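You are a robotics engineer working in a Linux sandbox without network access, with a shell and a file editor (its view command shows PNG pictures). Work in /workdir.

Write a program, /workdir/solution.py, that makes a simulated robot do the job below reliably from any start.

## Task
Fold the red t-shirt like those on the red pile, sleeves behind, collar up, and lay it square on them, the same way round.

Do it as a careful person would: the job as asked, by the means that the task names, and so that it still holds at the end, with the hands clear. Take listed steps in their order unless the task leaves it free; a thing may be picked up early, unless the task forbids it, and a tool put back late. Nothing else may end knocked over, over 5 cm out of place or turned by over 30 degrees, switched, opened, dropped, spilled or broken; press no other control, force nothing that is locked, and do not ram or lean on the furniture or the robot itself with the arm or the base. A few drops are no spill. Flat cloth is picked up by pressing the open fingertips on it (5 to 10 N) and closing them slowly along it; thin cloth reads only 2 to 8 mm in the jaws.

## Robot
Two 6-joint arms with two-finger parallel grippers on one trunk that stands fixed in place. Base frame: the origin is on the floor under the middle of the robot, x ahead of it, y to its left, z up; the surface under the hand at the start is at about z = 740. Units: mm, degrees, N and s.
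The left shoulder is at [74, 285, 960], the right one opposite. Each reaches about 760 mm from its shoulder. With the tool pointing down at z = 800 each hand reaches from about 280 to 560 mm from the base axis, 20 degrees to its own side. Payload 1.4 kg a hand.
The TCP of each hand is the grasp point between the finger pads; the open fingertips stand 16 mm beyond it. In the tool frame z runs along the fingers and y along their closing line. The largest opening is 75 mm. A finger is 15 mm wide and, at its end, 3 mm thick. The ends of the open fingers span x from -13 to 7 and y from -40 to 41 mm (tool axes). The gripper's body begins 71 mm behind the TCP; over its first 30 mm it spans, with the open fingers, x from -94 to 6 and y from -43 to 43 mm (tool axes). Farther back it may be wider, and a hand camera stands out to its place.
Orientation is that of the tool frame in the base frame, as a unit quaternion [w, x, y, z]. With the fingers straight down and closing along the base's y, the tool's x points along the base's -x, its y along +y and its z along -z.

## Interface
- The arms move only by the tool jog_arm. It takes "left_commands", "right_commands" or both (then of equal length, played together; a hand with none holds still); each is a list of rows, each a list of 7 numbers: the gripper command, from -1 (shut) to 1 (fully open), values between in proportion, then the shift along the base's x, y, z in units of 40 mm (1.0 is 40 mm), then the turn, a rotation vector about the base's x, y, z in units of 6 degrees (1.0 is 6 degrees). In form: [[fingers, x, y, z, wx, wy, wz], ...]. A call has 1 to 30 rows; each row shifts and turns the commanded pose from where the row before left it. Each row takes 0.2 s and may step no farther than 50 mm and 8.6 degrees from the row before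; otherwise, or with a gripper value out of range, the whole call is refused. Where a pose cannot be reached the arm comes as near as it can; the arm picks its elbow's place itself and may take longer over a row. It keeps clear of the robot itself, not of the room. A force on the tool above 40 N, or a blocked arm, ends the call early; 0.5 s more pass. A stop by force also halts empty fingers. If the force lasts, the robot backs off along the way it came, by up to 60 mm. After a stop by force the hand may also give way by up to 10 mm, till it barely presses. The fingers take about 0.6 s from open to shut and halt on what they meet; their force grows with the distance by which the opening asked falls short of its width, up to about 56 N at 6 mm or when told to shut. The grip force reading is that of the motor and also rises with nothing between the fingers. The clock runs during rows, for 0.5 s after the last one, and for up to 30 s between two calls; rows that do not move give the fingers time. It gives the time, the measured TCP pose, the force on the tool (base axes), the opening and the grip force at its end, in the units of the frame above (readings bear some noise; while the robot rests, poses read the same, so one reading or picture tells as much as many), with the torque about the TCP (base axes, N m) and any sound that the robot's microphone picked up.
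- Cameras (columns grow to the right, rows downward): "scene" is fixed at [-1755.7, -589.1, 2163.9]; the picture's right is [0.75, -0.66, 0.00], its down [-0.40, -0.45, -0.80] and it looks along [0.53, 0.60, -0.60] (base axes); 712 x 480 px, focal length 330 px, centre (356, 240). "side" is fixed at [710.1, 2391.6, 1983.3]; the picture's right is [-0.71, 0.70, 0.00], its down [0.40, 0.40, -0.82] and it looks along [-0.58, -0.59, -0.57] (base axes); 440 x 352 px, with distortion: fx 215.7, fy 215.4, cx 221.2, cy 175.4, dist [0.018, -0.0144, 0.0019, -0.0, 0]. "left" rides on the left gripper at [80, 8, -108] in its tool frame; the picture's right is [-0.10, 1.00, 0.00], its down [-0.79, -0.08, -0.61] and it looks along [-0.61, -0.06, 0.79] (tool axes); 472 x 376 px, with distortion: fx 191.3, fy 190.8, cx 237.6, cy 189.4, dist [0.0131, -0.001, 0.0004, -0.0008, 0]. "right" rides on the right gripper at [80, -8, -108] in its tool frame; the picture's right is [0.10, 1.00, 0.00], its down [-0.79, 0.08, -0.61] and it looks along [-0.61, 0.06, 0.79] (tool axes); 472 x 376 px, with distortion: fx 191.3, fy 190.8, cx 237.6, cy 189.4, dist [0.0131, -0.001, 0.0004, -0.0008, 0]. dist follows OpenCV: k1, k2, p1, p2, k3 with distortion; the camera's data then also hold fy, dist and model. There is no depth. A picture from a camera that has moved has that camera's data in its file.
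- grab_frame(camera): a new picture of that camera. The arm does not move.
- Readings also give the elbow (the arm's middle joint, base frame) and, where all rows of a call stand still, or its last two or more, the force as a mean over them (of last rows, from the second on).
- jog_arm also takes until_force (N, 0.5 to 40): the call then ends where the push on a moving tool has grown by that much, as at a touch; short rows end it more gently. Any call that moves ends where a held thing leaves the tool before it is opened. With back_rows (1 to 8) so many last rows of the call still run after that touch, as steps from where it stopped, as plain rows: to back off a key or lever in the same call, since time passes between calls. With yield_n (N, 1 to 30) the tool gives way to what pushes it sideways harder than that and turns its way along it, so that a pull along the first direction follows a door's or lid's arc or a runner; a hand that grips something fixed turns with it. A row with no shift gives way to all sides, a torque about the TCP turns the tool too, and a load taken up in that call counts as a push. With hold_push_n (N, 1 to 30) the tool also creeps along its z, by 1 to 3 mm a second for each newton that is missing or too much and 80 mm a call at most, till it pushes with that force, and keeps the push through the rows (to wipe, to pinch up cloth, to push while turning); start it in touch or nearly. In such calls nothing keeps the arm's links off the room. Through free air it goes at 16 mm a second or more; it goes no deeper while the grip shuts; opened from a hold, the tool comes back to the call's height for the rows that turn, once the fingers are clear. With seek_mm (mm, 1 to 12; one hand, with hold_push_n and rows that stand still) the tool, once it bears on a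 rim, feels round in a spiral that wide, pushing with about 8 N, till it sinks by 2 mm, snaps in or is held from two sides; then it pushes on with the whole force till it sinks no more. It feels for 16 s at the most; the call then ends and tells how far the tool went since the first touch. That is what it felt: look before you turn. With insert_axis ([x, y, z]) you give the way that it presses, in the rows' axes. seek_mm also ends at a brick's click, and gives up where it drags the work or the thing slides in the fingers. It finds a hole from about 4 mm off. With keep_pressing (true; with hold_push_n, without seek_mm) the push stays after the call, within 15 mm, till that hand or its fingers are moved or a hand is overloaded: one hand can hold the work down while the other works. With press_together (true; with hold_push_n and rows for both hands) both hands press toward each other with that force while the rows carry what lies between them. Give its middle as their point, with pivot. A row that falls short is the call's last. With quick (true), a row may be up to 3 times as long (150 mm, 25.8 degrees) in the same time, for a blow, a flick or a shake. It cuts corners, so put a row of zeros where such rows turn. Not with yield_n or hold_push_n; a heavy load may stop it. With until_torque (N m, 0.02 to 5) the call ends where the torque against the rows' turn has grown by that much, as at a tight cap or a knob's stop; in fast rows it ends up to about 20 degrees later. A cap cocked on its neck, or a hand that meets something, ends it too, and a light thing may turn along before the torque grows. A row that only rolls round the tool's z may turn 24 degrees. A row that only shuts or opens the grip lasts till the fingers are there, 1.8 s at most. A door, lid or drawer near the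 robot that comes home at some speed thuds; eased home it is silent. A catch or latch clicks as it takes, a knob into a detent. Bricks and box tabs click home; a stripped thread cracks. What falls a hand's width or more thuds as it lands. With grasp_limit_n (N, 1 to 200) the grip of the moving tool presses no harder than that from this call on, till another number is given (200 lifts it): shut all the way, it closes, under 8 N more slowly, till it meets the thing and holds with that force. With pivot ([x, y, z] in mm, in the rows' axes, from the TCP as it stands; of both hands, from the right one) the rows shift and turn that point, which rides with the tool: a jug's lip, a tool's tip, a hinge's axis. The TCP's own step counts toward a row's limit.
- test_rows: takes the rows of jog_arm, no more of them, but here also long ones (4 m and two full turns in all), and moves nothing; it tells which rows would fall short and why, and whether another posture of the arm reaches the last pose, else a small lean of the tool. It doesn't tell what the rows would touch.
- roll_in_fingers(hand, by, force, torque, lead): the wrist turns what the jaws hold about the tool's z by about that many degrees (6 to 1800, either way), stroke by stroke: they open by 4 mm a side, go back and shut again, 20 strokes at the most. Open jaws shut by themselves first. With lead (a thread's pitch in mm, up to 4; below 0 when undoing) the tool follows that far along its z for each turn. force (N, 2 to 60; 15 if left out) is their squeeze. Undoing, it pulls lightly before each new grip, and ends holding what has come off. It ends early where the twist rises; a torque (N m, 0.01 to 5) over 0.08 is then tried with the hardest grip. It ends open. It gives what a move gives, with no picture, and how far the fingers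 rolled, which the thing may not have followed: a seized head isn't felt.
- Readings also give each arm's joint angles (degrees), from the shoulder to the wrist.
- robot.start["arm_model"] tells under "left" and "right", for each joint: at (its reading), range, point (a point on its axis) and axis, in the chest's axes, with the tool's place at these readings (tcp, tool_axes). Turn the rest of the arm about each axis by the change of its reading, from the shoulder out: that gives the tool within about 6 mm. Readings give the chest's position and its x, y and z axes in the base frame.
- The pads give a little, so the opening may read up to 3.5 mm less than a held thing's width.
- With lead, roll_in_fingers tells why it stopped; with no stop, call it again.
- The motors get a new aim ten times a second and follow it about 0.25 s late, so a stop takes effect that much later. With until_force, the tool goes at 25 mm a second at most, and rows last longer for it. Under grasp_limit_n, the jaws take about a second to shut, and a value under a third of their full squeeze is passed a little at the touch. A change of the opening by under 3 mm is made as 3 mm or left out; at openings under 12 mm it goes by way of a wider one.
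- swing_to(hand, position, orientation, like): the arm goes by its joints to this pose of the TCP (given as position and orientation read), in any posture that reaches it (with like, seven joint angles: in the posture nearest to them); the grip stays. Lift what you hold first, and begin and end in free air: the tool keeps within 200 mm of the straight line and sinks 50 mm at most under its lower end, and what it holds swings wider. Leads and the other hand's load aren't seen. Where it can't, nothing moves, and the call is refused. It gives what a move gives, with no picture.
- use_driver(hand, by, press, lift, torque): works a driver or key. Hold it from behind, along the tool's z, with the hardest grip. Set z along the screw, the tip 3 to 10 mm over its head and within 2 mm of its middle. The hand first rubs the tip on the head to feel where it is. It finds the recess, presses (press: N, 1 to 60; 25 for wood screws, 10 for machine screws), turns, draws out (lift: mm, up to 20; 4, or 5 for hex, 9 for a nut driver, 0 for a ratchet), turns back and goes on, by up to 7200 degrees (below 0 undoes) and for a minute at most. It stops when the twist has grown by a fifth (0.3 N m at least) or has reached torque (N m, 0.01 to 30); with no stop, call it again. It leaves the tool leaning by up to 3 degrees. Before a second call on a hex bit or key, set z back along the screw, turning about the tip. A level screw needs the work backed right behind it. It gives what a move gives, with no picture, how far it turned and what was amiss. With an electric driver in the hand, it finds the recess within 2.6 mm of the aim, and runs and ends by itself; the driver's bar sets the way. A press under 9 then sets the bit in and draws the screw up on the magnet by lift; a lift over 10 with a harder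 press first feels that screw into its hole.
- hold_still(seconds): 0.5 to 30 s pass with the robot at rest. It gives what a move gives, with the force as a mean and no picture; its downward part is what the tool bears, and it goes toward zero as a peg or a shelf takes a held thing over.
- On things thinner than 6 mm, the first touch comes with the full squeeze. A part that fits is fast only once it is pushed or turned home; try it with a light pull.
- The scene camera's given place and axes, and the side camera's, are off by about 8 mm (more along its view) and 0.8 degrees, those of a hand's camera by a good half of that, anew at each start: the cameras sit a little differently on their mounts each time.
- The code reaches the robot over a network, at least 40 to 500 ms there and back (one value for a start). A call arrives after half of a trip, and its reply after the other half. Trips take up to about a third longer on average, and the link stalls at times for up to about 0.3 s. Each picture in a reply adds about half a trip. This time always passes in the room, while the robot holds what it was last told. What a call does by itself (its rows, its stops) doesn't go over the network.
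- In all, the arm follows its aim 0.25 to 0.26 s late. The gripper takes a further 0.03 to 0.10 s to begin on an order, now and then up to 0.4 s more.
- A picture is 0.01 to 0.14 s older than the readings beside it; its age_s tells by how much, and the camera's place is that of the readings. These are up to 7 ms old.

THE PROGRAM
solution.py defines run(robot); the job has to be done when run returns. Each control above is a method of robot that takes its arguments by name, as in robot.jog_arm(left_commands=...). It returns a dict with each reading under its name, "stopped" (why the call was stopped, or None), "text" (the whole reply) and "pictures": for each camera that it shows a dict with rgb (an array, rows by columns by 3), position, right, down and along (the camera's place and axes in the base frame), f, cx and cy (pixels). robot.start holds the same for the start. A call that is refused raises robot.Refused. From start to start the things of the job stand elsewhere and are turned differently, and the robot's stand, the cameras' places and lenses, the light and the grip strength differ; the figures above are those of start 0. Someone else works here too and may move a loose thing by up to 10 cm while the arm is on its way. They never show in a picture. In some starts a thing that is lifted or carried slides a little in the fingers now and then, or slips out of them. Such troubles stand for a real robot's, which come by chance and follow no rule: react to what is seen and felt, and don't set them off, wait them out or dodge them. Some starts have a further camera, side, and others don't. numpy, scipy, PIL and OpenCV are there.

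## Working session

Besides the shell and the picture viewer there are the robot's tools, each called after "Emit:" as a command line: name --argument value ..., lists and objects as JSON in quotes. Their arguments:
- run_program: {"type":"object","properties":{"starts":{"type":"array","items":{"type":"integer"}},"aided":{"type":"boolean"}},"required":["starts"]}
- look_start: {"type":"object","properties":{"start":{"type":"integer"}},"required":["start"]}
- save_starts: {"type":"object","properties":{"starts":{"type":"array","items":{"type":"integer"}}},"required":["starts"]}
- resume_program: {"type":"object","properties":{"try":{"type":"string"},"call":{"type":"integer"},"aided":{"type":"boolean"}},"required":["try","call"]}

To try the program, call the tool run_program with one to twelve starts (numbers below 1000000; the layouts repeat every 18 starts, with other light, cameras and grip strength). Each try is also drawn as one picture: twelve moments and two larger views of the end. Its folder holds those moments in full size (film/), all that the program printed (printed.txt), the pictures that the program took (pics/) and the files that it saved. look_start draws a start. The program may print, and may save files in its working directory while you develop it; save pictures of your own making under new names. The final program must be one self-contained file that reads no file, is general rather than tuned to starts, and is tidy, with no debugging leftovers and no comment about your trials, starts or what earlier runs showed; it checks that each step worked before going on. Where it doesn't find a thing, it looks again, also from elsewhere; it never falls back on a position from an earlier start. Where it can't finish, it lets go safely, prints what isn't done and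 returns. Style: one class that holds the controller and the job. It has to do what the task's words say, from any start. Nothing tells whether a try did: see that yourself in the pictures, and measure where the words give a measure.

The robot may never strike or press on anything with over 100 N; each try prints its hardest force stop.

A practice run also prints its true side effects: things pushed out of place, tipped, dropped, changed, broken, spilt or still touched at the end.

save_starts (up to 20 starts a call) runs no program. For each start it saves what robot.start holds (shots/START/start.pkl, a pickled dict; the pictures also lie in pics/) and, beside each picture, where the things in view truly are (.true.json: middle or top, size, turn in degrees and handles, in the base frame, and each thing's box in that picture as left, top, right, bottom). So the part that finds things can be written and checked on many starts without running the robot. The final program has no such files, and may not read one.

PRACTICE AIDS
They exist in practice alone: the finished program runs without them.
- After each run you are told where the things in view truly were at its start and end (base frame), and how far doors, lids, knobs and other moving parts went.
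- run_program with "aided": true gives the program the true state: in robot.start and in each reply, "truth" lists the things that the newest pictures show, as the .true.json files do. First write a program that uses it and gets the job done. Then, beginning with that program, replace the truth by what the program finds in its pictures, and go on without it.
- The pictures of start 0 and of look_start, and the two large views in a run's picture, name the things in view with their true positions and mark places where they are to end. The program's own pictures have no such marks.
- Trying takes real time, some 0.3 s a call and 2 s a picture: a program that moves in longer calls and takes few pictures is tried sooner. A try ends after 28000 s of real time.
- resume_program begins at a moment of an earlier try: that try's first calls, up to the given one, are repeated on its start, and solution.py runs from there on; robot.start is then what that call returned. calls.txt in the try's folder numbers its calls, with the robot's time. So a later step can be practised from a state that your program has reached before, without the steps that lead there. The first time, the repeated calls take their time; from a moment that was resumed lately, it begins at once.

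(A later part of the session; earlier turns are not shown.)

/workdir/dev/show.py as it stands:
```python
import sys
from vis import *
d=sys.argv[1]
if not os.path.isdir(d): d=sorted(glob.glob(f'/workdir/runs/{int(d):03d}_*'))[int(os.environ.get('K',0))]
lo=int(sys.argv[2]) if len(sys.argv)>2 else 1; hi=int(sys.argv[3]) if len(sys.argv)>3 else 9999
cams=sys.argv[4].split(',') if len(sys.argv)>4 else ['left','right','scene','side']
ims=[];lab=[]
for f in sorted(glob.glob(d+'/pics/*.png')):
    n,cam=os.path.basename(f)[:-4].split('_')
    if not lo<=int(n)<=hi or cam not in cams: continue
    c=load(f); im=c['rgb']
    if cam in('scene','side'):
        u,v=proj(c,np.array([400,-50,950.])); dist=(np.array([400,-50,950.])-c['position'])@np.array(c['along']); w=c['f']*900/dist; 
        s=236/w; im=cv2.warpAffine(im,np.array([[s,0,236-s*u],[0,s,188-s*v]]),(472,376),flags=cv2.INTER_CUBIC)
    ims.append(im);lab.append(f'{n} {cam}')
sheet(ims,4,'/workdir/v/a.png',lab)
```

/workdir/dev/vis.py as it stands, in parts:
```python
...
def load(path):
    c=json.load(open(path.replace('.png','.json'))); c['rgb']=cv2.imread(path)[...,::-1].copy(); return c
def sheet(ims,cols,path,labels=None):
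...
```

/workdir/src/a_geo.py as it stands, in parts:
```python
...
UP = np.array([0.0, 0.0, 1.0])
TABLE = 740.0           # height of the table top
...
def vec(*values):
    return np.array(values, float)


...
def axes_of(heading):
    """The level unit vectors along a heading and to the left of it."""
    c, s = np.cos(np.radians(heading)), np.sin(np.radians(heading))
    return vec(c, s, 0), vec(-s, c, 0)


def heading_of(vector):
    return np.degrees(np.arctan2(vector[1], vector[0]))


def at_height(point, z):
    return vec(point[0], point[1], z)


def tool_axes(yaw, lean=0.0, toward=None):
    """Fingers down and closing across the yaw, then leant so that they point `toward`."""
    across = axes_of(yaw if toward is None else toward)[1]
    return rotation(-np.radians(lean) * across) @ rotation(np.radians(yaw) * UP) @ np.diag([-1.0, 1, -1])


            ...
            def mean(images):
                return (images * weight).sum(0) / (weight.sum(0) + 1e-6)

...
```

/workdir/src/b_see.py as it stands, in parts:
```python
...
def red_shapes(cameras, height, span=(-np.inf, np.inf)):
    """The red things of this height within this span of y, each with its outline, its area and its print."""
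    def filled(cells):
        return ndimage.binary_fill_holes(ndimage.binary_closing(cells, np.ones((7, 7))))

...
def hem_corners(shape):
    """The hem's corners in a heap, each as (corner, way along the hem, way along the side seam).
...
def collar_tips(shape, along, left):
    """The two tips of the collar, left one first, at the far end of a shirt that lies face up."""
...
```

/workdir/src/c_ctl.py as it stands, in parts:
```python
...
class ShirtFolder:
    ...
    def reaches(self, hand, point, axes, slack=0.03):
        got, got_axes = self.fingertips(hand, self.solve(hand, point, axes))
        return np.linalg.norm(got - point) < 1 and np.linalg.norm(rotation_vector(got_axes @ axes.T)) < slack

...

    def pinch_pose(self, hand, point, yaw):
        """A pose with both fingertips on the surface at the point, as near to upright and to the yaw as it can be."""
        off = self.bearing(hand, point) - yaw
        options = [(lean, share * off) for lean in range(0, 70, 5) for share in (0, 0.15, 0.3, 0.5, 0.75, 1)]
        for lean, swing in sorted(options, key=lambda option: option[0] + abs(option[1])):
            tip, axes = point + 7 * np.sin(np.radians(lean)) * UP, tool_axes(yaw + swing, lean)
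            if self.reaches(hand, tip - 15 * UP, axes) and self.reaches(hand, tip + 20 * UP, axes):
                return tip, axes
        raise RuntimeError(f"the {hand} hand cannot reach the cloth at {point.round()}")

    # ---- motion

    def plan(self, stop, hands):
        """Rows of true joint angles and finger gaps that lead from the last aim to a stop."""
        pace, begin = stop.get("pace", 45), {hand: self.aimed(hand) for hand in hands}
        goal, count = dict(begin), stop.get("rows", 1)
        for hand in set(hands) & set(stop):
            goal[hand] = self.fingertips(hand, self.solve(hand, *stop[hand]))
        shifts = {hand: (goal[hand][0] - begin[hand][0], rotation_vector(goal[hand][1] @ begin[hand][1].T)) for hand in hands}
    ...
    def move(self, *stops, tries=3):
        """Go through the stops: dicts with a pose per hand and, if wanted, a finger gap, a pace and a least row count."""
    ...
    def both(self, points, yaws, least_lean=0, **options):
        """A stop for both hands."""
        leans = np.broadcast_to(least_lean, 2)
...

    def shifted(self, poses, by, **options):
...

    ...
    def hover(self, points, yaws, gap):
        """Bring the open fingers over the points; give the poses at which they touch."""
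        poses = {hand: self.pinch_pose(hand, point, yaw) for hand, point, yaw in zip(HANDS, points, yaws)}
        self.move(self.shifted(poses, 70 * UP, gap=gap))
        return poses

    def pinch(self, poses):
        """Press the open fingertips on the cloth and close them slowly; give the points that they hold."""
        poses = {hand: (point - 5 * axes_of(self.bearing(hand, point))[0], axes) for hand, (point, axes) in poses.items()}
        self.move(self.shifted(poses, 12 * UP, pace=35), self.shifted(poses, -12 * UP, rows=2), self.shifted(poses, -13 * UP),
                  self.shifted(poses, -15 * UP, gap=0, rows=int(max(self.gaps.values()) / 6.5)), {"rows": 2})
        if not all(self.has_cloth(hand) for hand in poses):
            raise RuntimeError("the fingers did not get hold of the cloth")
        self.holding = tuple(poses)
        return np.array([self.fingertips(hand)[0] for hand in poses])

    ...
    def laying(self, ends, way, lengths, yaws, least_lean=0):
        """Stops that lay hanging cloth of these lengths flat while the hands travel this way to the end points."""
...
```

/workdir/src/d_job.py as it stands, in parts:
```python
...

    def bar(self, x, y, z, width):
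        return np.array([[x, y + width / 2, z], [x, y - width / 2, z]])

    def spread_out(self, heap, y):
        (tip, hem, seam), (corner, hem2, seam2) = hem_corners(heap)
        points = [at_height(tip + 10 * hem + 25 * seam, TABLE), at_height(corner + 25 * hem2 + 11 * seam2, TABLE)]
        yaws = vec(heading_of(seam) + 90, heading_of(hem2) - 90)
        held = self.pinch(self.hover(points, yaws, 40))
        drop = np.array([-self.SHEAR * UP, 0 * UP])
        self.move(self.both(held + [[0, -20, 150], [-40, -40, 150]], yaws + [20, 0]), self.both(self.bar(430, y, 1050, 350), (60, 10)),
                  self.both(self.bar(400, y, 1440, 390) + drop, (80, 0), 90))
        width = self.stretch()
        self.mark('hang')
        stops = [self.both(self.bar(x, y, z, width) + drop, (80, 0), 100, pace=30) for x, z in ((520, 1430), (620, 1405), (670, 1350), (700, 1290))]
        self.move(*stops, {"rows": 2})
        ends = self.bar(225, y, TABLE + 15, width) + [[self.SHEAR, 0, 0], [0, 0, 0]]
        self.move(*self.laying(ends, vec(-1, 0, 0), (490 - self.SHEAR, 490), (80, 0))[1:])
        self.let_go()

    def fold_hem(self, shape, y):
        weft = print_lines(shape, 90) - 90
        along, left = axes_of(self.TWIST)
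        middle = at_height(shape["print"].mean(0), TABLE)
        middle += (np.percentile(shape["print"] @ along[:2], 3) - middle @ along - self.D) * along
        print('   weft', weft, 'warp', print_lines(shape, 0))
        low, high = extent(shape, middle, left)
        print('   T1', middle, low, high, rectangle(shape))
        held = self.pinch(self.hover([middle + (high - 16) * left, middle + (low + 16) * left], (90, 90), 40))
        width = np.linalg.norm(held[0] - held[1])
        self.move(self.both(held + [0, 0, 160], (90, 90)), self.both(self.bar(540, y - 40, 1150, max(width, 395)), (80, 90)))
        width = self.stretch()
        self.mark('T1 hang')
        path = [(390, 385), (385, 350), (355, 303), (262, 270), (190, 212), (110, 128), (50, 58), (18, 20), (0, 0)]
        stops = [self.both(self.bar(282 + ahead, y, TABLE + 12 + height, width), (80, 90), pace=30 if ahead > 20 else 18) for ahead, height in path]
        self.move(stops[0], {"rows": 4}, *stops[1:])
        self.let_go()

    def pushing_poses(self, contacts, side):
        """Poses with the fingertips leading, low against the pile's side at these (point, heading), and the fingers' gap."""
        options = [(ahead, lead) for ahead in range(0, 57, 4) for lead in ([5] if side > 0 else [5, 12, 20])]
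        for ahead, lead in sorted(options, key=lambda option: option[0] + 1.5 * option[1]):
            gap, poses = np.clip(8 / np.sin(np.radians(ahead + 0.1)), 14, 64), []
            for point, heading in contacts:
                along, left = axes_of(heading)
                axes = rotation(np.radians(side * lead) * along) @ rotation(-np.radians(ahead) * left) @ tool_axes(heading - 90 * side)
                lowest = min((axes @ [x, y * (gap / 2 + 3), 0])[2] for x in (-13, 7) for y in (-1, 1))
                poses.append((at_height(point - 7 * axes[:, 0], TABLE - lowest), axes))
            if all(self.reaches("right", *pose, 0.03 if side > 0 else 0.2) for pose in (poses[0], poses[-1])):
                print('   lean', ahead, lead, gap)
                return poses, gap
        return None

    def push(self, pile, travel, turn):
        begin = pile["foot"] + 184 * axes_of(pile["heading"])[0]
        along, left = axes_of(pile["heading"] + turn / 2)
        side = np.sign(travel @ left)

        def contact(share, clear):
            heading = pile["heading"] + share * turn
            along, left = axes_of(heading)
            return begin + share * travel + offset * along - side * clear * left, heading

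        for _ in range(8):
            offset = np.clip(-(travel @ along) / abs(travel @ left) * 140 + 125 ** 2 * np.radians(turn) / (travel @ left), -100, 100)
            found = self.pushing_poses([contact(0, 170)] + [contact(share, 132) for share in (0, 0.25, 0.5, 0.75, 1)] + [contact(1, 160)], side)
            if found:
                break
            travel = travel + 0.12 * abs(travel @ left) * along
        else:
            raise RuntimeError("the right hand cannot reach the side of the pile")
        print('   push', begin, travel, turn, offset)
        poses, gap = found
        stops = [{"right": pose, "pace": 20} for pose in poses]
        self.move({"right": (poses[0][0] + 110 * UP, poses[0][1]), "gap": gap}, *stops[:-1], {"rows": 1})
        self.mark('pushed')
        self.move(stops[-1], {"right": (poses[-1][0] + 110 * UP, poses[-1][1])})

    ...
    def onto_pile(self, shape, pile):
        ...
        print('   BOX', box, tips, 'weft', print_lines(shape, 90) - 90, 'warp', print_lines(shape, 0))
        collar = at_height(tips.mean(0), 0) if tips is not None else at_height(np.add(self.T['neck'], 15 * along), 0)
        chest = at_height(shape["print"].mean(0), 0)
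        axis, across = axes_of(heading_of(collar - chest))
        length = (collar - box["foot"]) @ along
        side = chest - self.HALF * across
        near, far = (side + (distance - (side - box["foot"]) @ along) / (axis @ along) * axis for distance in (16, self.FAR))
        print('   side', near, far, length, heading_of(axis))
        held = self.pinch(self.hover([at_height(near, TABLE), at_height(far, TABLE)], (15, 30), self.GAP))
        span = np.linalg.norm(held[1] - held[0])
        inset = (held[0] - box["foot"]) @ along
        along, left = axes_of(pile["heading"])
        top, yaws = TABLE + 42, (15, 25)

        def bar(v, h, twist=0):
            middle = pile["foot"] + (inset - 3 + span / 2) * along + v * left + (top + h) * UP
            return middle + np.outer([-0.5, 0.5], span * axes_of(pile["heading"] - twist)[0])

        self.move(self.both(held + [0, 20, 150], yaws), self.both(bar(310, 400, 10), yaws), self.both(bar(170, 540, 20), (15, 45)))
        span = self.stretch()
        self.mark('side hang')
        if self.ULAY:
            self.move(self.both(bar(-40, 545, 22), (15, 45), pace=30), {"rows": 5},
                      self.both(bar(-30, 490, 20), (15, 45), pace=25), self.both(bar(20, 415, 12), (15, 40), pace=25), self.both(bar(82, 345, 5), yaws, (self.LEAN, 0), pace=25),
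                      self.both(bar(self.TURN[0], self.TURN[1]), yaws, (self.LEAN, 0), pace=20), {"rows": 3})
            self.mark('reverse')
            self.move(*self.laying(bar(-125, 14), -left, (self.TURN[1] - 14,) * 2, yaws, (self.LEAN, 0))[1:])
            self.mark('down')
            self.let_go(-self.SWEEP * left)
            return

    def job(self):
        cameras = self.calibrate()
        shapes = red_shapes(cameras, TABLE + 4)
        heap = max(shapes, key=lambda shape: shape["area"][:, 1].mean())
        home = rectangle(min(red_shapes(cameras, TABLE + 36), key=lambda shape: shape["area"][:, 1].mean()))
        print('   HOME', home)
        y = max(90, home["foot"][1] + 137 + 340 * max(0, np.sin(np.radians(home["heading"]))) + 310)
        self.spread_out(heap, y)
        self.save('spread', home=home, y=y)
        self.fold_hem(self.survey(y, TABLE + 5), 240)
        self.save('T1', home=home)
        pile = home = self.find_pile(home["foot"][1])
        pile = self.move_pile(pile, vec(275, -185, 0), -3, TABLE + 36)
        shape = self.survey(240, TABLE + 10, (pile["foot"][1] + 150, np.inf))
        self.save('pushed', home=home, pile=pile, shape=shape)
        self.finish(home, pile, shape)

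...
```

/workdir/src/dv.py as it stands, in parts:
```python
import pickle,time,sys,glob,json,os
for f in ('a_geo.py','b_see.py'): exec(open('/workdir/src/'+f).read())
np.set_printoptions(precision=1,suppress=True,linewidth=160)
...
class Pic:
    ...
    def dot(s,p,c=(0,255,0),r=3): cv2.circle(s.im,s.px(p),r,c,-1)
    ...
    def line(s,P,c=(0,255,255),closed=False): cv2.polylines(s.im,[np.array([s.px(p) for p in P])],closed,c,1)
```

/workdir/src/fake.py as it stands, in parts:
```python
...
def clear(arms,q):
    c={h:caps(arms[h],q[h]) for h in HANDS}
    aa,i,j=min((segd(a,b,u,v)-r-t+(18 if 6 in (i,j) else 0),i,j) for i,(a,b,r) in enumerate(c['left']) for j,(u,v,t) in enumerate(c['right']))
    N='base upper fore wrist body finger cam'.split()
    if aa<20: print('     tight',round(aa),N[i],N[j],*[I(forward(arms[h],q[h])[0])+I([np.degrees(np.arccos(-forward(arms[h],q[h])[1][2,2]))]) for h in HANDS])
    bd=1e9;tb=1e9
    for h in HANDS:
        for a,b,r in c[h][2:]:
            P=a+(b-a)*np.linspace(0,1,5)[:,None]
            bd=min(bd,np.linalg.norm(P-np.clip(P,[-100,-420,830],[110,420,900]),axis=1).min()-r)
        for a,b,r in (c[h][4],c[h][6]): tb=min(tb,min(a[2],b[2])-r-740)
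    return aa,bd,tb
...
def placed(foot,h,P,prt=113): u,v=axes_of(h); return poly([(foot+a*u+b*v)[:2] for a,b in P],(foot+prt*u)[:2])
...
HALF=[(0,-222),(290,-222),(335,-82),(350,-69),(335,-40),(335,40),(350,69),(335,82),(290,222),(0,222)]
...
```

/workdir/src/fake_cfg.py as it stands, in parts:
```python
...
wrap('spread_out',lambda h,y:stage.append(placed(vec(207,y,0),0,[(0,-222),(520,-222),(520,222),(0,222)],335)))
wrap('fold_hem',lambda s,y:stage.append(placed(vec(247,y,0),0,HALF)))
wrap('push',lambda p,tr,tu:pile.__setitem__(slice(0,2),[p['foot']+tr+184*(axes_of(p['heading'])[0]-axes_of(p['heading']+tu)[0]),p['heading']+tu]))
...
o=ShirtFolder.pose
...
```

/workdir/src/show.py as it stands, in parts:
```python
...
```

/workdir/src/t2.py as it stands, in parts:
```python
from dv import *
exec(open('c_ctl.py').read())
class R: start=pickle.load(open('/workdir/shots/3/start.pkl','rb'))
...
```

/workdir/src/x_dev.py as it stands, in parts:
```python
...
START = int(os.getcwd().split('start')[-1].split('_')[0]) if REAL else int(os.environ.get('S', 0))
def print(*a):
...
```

View /workdir/v/a.png

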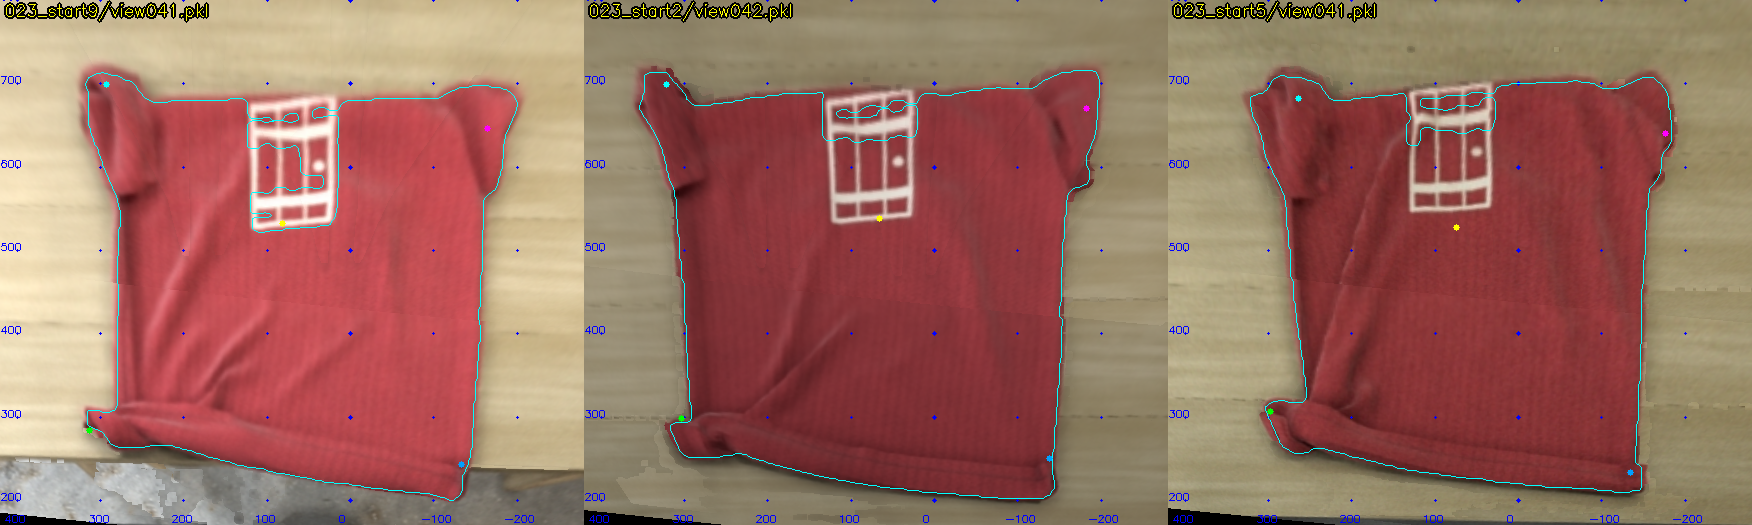

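```bash
cd /workdir/src; python3 - <<'E'
s=open('b_see.py').read()
s=s.replace("ndimage.binary_closing(cells, np.ones((7, 7)))","ndimage.binary_closing(cells, np.ones((13, 13)))")
open('b_see.py','w').write(s)
s=open('c_ctl.py').read()
a=s.index("    def pinch_pose"); b=s.index("    # ---- motion")
s=s[:a]+'''    def pinch_pose(self, hand, point, yaw, most_lean=48):
        """A pose with both fingertips on the surface at the point, as near to upright and to the yaw as it can be.

        Pressed down, the fingertips slide a little away from the shoulder. Leant further, the camera would touch.
        """
        bearing = self.bearing(hand, point)
        options = [(lean, share * (bearing - yaw)) for lean in range(0, most_lean + 1, 3) for share in (0, 0.15, 0.3, 0.5, 0.75, 1)]
        for lean, swing in sorted(options, key=lambda option: option[0] + abs(option[1])):
            tip, axes = point - 5 * axes_of(bearing)[0] + 7 * np.sin(np.radians(lean)) * UP, tool_axes(yaw + swing, lean)
            if self.reaches(hand, tip - 15 * UP, axes) and self.reaches(hand, tip + 12 * UP, axes):
                return tip, axes
        return None

'''+s[b:]
s=s.replace("""        self.move(self.shifted(poses, 70 * UP, gap=gap))
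""","""        if not all(poses.values()):
            raise RuntimeError("the hands cannot reach the cloth")
        self.move(self.shifted(poses, 70 * UP, gap=gap))
""")
s=s.replace("""        poses = {hand: (point - 5 * axes_of(self.bearing(hand, point))[0], axes) for hand, (point, axes) in poses.items()}
""","")
open('c_ctl.py','w').write(s)
s=open('d_job.py').read()
s=s.replace('''    def bar(self, x, y, z, width):
        return np.array([[x, y + width / 2, z], [x, y - width / 2, z]])
''','''    def bar(self, x, y, z, width, heading=0):
        return vec(x, y, z) + np.outer([0.5, -0.5], width * axes_of(heading)[1])
''')
s=s.replace("""        points = [at_height(tip + 10 * hem + 25 * seam, TABLE), at_height(corner + 25 * hem2 + 11 * seam2, TABLE)]
        yaws = vec(heading_of(seam) + 90, heading_of(hem2) - 90)
        held = self.pinch(self.hover(points, yaws, 40))
        drop = np.array([-self.SHEAR * UP, 0 * UP])
""","""        yaws = vec(heading_of(seam) + 90, heading_of(hem2) - 90)
        for inward, most_lean in ((11, 36), (25, 39), (35, 42), (45, 45), (52, 48)):
            points = [at_height(tip + 10 * hem + 25 * seam, TABLE), at_height(corner + 22 * hem2 + inward * seam2, TABLE)]
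            if self.pinch_pose("right", points[1], yaws[1], most_lean):
                break
        held = self.pinch(self.hover(points, yaws, 38))
        shear = self.SHEAR + 11 - inward
        print('   inward', inward)
        drop = np.array([-shear * UP, 0 * UP])
""")
s=s.replace("""        ends = self.bar(225, y, TABLE + 15, width) + [[self.SHEAR, 0, 0], [0, 0, 0]]
        self.move(*self.laying(ends, vec(-1, 0, 0), (490 - self.SHEAR, 490), (80, 0))[1:])
""","""        ends = self.bar(285, y, TABLE + 15, width) - [[0, 0, 0], [shear, 0, 0]]
        self.move(*self.laying(ends, vec(-1, 0, 0), (430, 430 + shear), (80, 0))[1:])
""")
s=s.replace("""        stops = [self.both(self.bar(x, y, z, width) + drop, (80, 0), 100, pace=30) for x, z in ((520, 1430), (620, 1405), (670, 1350), (700, 1290))]
""","""        stops = [self.both(self.bar(x, y, z, width) + drop, (80, 0), 100, pace=30) for x, z in ((520, 1430), (620, 1405), (670, 1350), (700, 1230 + shear))]
""")
s=s.replace("""        stops = [self.both(self.bar(282 + ahead, y, TABLE + 12 + height, width), (80, 90), pace=30 if ahead > 20 else 18) for ahead, height in path]
""","""        stops = [self.both(self.bar(280, y, TABLE + 12 + height, width, -5) + ahead * axes_of(-5)[0], (80, 90), pace=30 if ahead > 20 else 18)
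                 for ahead, height in path]
""")
s=s.replace("""        options = [(ahead, lead) for ahead in range(0, 57, 4) for lead in ([5] if side > 0 else [5, 12, 20])]
        for ahead, lead in sorted(options, key=lambda option: option[0] + 1.5 * option[1]):
""","""        options = [(ahead, lead) for ahead in range(0, 49, 4) for lead in ([5, 2, -1, -4] if side > 0 else [5, 12, 20])]
        for ahead, lead in sorted(options, key=lambda option: option[0] + (4 if side > 0 else 1.5) * abs(option[1] - 5)):
""")
s=s.replace("for pose in (poses[0], poses[-1])):","for pose in (poses[1], poses[-2])):")
s=s.replace("[contact(0, 170)] + [contact(share, 132) for share in (0, 0.25, 0.5, 0.75, 1)]","[contact(0, 168), contact(0, 146)] + [contact(share, 132) for share in (0.25, 0.5, 0.75, 1)]")
s=s.replace("(15, 30), self.GAP))","(15, 40), self.GAP))")
s=s.replace("top, yaws = TABLE + 42, (15, 25)","top, yaws = TABLE + 42, (15, 35)")
s=s.replace("bar(170, 540, 20), (15, 45)","bar(170, 540, 16), (15, 45)").replace("bar(-40, 545, 22)","bar(-40, 545, 18)").replace("bar(-30, 490, 20)","bar(-30, 490, 16)").replace("bar(20, 415, 12)","bar(20, 415, 10)").replace("bar(82, 345, 5)","bar(82, 345, 4)")
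s=s.replace("vec(275, -185, 0), -3,","vec(272, -182, 0), -6,")
open('d_job.py','w').write(s)
s=open('fake.py').read()
s=s.replace("if aa<20:","if aa<38:").replace("placed(vec(247,y,0),0,HALF)","placed(vec(274,y+10,0),-5,HALF)")
open('fake.py','w').write(s)
E
sed -i 's/placed(vec(247,y,0),0,HALF)/placed(vec(274,y+10,0),-5,HALF)/' fake_cfg.py
cat > y_cfg.py <<'E'
def configure(d):
    d.D, d.SHEAR, d.HALF, d.TURN, d.TWIST, d.FAR = 60, 60, 140, (150, 275), 3, 262
    d.ULAY, d.BACK, d.LEAN = True, START in (9, 2), 45
    d.GAP = {5: 56, 9: 72, 2: 72, 7: 56}.get(START, 64)
    d.SWEEP = 0 if START in (5, 2) else 15
E
sh ../mk; (python3 fake.py 7 > /tmp/f7 &  python3 fake.py 5 >/tmp/f5; wait); cat /tmp/f7 | cut -c1-200;  grep -E 'lean|push|unreach|Error|tight' /tmp/f5 | cut -c1-200
```

```text
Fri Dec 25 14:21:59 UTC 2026
   HOME {'heading': 5.0, 'foot': array([ 295.7, -389.8,    0. ]), 'width': 272.0, 'length': 341.2}
-- spread_out 15
[15: arm 253 body 155 table 86 dq 23] [452 477 826] [537 150 827]
   pinch at [452 477 740][14 0] [547 155 745][30 42]
   inward 45
== hang
== saved spread 13
-- fold_hem 47
   weft 0.0 warp 0.0
   T1 [430.4  83.9 740. ] -216.2 228.4 {'heading': 0.0, 'foot': array([207.,  90.,   0.]), 'width': 444.0, 'length': 520.0}
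   pinch at [414 296 740][90 0] [436 -118 740][90 0]
== T1 hang
== saved T1 23
   PILE {'heading': 5.0, 'foot': array([ 295.7, -389.8,    0. ]), 'width': 272.0, 'length': 341.2}
-- push 75
   lean 0 5 64.0
   push [ 479.  -373.8    0. ] [-13.3  86.2   0. ] -5.5 -1.2
== pushed
   PILE {'heading': -0.5, 'foot': array([ 281.7, -286. ,    0. ]), 'width': 272.0, 'length': 341.2}
-- push 90
   lean 0 5 64.0
   push [ 465.7 -287.6    0. ] [-14.1  86.4   0. ] -5.5 13.6
== pushed
   PILE {'heading': -6.0, 'foot': array([ 268.6, -182. ,    0. ]), 'width': 272.0, 'length': 341.2}
== saved pushed 43
-- onto_pile 110
   BOX {'heading': -5.0, 'foot': array([274., 250.,   0.]), 'width': 444.0, 'length': 349.1} [[627.8 288. ]
 [615.8 151.1]] weft 0.0 warp 0.0
   side [277.7 108.7   0. ] [522.8  87.6   0. ] 349.1 -4.9
[12: arm 73 body 68 table 121 dq 23] [274 112 826] [514 80 827]
   pinch at [274 112 740][15 0] [519 84 743][40 24]
== side hang
== reverse
[18: arm 57 body 20 table 79 dq 5] [261 -296 807] [522 -334 812]
== down
[9: arm 53 body 12 table 79 dq 8] [237 -244 878] [520 -349 912]
== saved laid 50
[7: arm 507 body 166 table 228 dq 20] [258 330 1016] [254 -320 1046]
sim 143 cpu 31
-- push 74
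   lean 48 5 14.0
   push [ 415.  -581.7    0. ] [ 22.5 128.1   0. ] -4.7 -49.3
== pushed
-- push 89
   lean 0 5 64.0
   push [ 437.5 -453.6    0. ] [ 13.6 126.5   0. ] -4.7 -27.5
== pushed
-- push 104
   lean 0 5 64.0
   push [ 451.  -327.1    0. ] [  4.2 125.9   0. ] -4.7 -5.8
== pushed
== saved pushed 51
```

```bash
cd /workdir/src; cat > t8.py <<'E'
from show import *
import sys
ims=[];labs=[]
for p in ['023_start9/view041','023_start2/view042','023_start5/view041','022_start3/view041','023_start2/view097','022_start10/view086']:
    cams,z,o,T=pickle.load(open('/workdir/runs/'+p+'.pkl','rb'))
    sh=max(red_shapes(cams,z,(-30 if 'view0[89]' in p else -300,1e9)),key=lambda s:s['area'][:,1].mean())
    pic=Pic(cams,z,(170,760),(-280,560),1.6); pic.line(sh['outline'][::3],closed=True)
    for q in sh['print'][::3]: pic.dot(q,(0,255,0),1)
    print(p,np.percentile(sh['print'][:,0],3),collar_tips(sh,*axes_of(0)))
    ims.append(pic.im); labs.append(p)
sheet(ims,3,'/workdir/v/a.png',labs)
for p in sorted(glob.glob('/workdir/runs/02[0-3]_start*/view000.pkl')):
    cams,z,o,T=pickle.load(open(p,'rb'))
    sh=max(red_shapes(cams,744),key=lambda s:s['area'][:,1].mean()); r=hem_corners(sh)
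    print(p[-24:],None if r is None else (r[0][0],r[1][0],r[1][2]),[t['own_corners'][:2] for t in T.values() if 'neck' in t])
E
python3 t8.py
```

```text
023_start9/view041 530.0 [[679.4 124.8]
 [679.8   2.5]]
023_start2/view042 536.0 [[688.6 133.5]
 [687.9  11.1]]
023_start5/view041 548.0 [[688.  140. ]
 [697.8  20.3]]
022_start3/view041 528.0 None
023_start2/view097 330.0 [[ 635.9 -142.5]
 [ 635.4 -285.4]]
022_start10/view086 342.1 [[ 645.3 -142. ]
 [ 639.9 -277.2]]
s/020_start0/view000.pkl (array([407.4, 270.3]), array([528.5, -68.2]), array([-0.9, -0.5])) [[[383.0, 272.0, 743.0], [523.0, -69.0, 742.0]]]
/020_start10/view000.pkl (array([469.8, 408.8]), array([571.,  63.]), array([-0.9, -0.4])) [[[442.0, 407.0, 743.0], [561.0, 58.0, 742.0]]]
s/020_start3/view000.pkl (array([375.9, 397.5]), array([523.4,  68.2]), array([-0.8, -0.6])) [[[357.0, 395.0, 743.0], [524.0, 67.0, 742.0]]]
s/020_start9/view000.pkl (array([583.2, 333.8]), array([631.8, -23. ]), array([-1. , -0.3])) [[[562.0, 346.0, 743.0], [637.0, -15.0, 742.0]]]
s/022_start0/view000.pkl (array([408. , 271.2]), array([529.2, -68.9]), array([-0.9, -0.4])) [[[383.0, 272.0, 743.0], [523.0, -69.0, 742.0]]]
/022_start10/view000.pkl (array([469.8, 409. ]), array([570.9,  62.9]), array([-0.9, -0.4])) [[[442.0, 407.0, 743.0], [561.0, 58.0, 742.0]]]
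s/022_start3/view000.pkl (array([375.9, 396.6]), array([523.5,  67.7]), array([-0.8, -0.6])) [[[357.0, 395.0, 743.0], [524.0, 67.0, 742.0]]]
s/022_start9/view000.pkl (array([583.2, 332.8]), array([631.6, -24.1]), array([-1. , -0.3])) [[[562.0, 346.0, 743.0], [637.0, -15.0, 742.0]]]
s/023_start2/view000.pkl (array([512.8, 356.7]), array([550.,  -4.]), array([-1. , -0.2])) [[[507.0, 354.0, 743.0], [558.0, -12.0, 742.0]]]
s/023_start5/view000.pkl (array([399.2, 272.1]), array([551.1, -57.8]), array([-0.8, -0.5])) [[[370.0, 272.0, 743.0], [540.0, -55.0, 742.0]]]
s/023_start7/view000.pkl (array([482.6, 501.9]), array([599.6, 162.8]), array([-0.9, -0.5])) [[[461.0, 505.0, 743.0], [600.0, 163.0, 742.0]]]
s/023_start9/view000.pkl (array([583.6, 332.8]), array([631.7, -24.7]), array([-1. , -0.3])) [[[562.0, 346.0, 743.0], [637.0, -15.0, 742.0]]]
```

View /workdir/v/a.png

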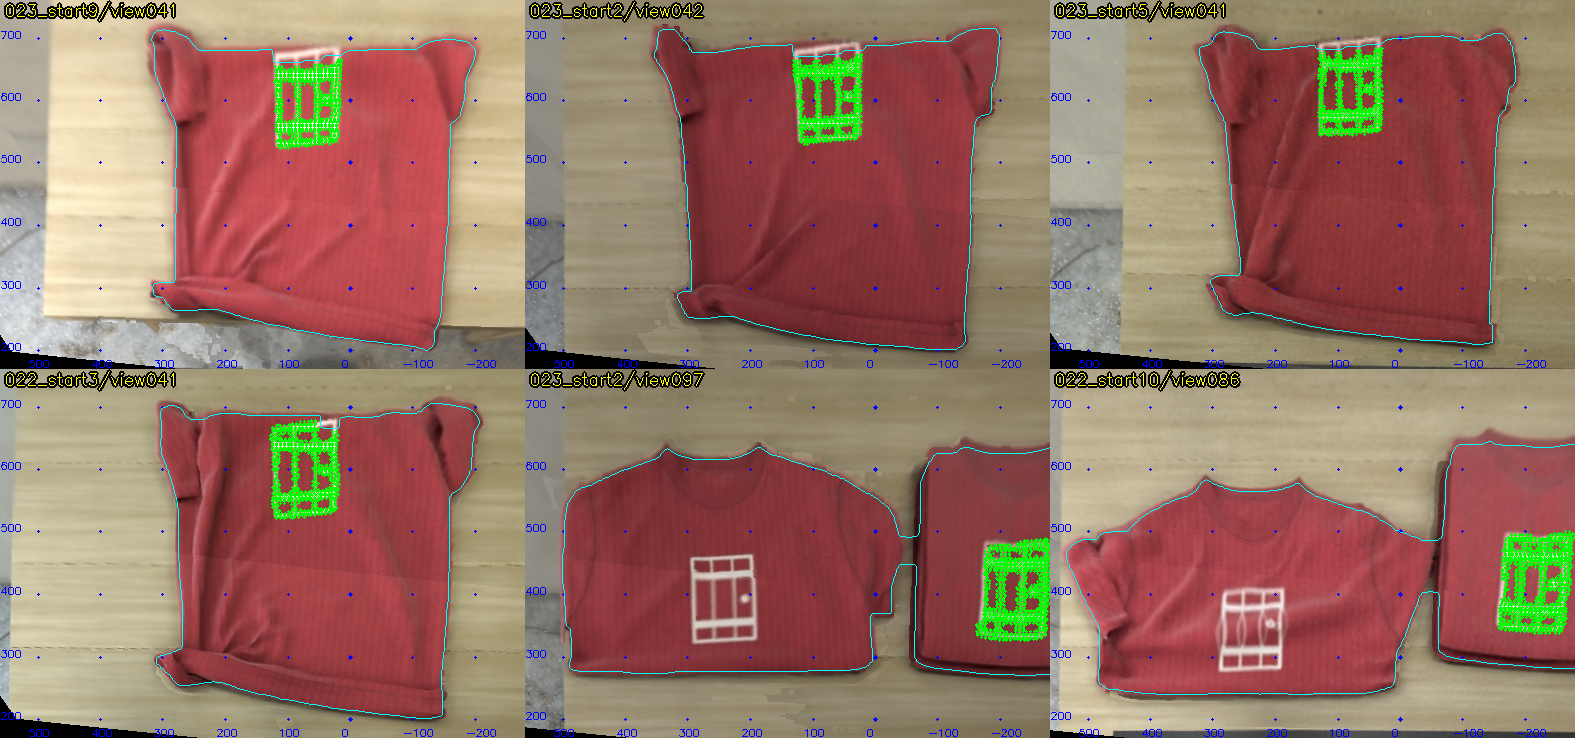

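```bash
cd /workdir/src; sed -i 's/vec(272, -182, 0), -6,/vec(290, -180, 0), -6,/' d_job.py; sh ../mk
```

```text
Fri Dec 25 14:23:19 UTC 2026
```

Emit:
run_program --starts '[9,5,2,7]' --aided true

```text
start 9: the program ran to its end; ended at 305 s after 164 calls; force stops 0; side effects: shirt pile was pushed out of place; picture: runs/024_start9/film.png
truly, at the start (base frame, mm): red t-shirt middle [493.0, -38.0, 756.0], its own corners (two of the hem, then the upper outer ends) [[562.0, 346.0, 743.0], [637.0, -15.0, 742.0], [613.0, -142.0, 741.0], [531.0, -199.0, 741.0]], the middle of its top edge [316.0, -201.0, 746.0], 32% lying open; folded red t-shirt middle [561.0, -520.0, 769.0], turned -91.0 degrees; folded red t-shirt middle [567.0, -519.0, 749.0], turned -94.0 degrees
truly, at the end (base frame, mm): red t-shirt middle [521.0, -571.0, 787.0], its own corners (two of the hem, then the upper outer ends) [[629.0, -582.0, 786.0], [642.0, -631.0, 761.0], [575.0, -602.0, 798.0], [576.0, -604.0, 787.0]], the middle of its top edge [704.0, -562.0, 786.0], 28% lying open; folded red t-shirt middle [561.0, -493.0, 772.0], turned -93.0 degrees; folded red t-shirt middle [573.0, -572.0, 749.0], turned -93.0 degrees

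start 5: the program ran to its end; ended at 248 s after 127 calls; force stops 0; side effects: shirt pile was pushed out of place; picture: runs/024_start5/film.png
truly, at the start (base frame, mm): red t-shirt middle [408.0, -116.0, 756.0], its own corners (two of the hem, then the upper outer ends) [[370.0, 272.0, 743.0], [540.0, -55.0, 742.0], [551.0, -184.0, 741.0], [488.0, -261.0, 741.0]], the middle of its top edge [281.0, -321.0, 746.0], 33% lying open; folded red t-shirt middle [413.0, -582.0, 769.0], turned -82.0 degrees; folded red t-shirt middle [416.0, -570.0, 749.0], turned -84.0 degrees
truly, at the end (base frame, mm): red t-shirt middle [390.0, -173.0, 799.0], its own corners (two of the hem, then the upper outer ends) [[411.0, -241.0, 782.0], [321.0, -156.0, 788.0], [491.0, -173.0, 813.0], [491.0, -208.0, 780.0]], the middle of its top edge [584.0, -169.0, 781.0], 26% lying open; folded red t-shirt middle [472.0, -201.0, 769.0], turned -95.0 degrees; folded red t-shirt middle [472.0, -206.0, 749.0], turned -95.0 degrees

start 2: the program ran to its end; ended at 306 s after 155 calls; force stops 0; side effects: none; picture: runs/024_start2/film.png
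truly, at the start (base frame, mm): red t-shirt middle [413.0, -25.0, 756.0], its own corners (two of the hem, then the upper outer ends) [[507.0, 354.0, 743.0], [558.0, -12.0, 742.0], [526.0, -137.0, 741.0], [441.0, -188.0, 741.0]], the middle of its top edge [225.0, -177.0, 746.0], 33% lying open
truly, at the end (base frame, mm): red t-shirt middle [340.0, -548.0, 787.0], its own corners (two of the hem, then the upper outer ends) [[480.0, -492.0, 781.0], [416.0, -680.0, 791.0], [398.0, -606.0, 780.0], [391.0, -547.0, 780.0]], the middle of its top edge [522.0, -547.0, 781.0], 31% lying open; folded red t-shirt middle [382.0, -534.0, 769.0], turned -94.0 degrees; folded red t-shirt middle [384.0, -540.0, 749.0], turned -96.0 degrees

start 7: the program ran to its end; ended at 233 s after 116 calls; force stops 0; side effects: shirt pile was pushed out of place; picture: runs/024_start7/film.png
truly, at the start (base frame, mm): red t-shirt middle [462.0, 115.0, 756.0], its own corners (two of the hem, then the upper outer ends) [[461.0, 505.0, 743.0], [600.0, 163.0, 742.0], [599.0, 34.0, 741.0], [529.0, -36.0, 741.0]], the middle of its top edge [317.0, -78.0, 746.0], 33% lying open; folded red t-shirt middle [477.0, -374.0, 769.0], turned -85.0 degrees; folded red t-shirt middle [480.0, -365.0, 749.0], turned -87.0 degrees
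truly, at the end (base frame, mm): red t-shirt middle [442.0, -203.0, 792.0], its own corners (two of the hem, then the upper outer ends) [[548.0, -203.0, 781.0], [555.0, -321.0, 783.0], [496.0, -205.0, 792.0], [495.0, -221.0, 781.0]], the middle of its top edge [628.0, -201.0, 781.0], 30% lying open; folded red t-shirt middle [481.0, -200.0, 769.0], turned -94.0 degrees; folded red t-shirt middle [484.0, -206.0, 749.0], turned -96.0 degrees
```

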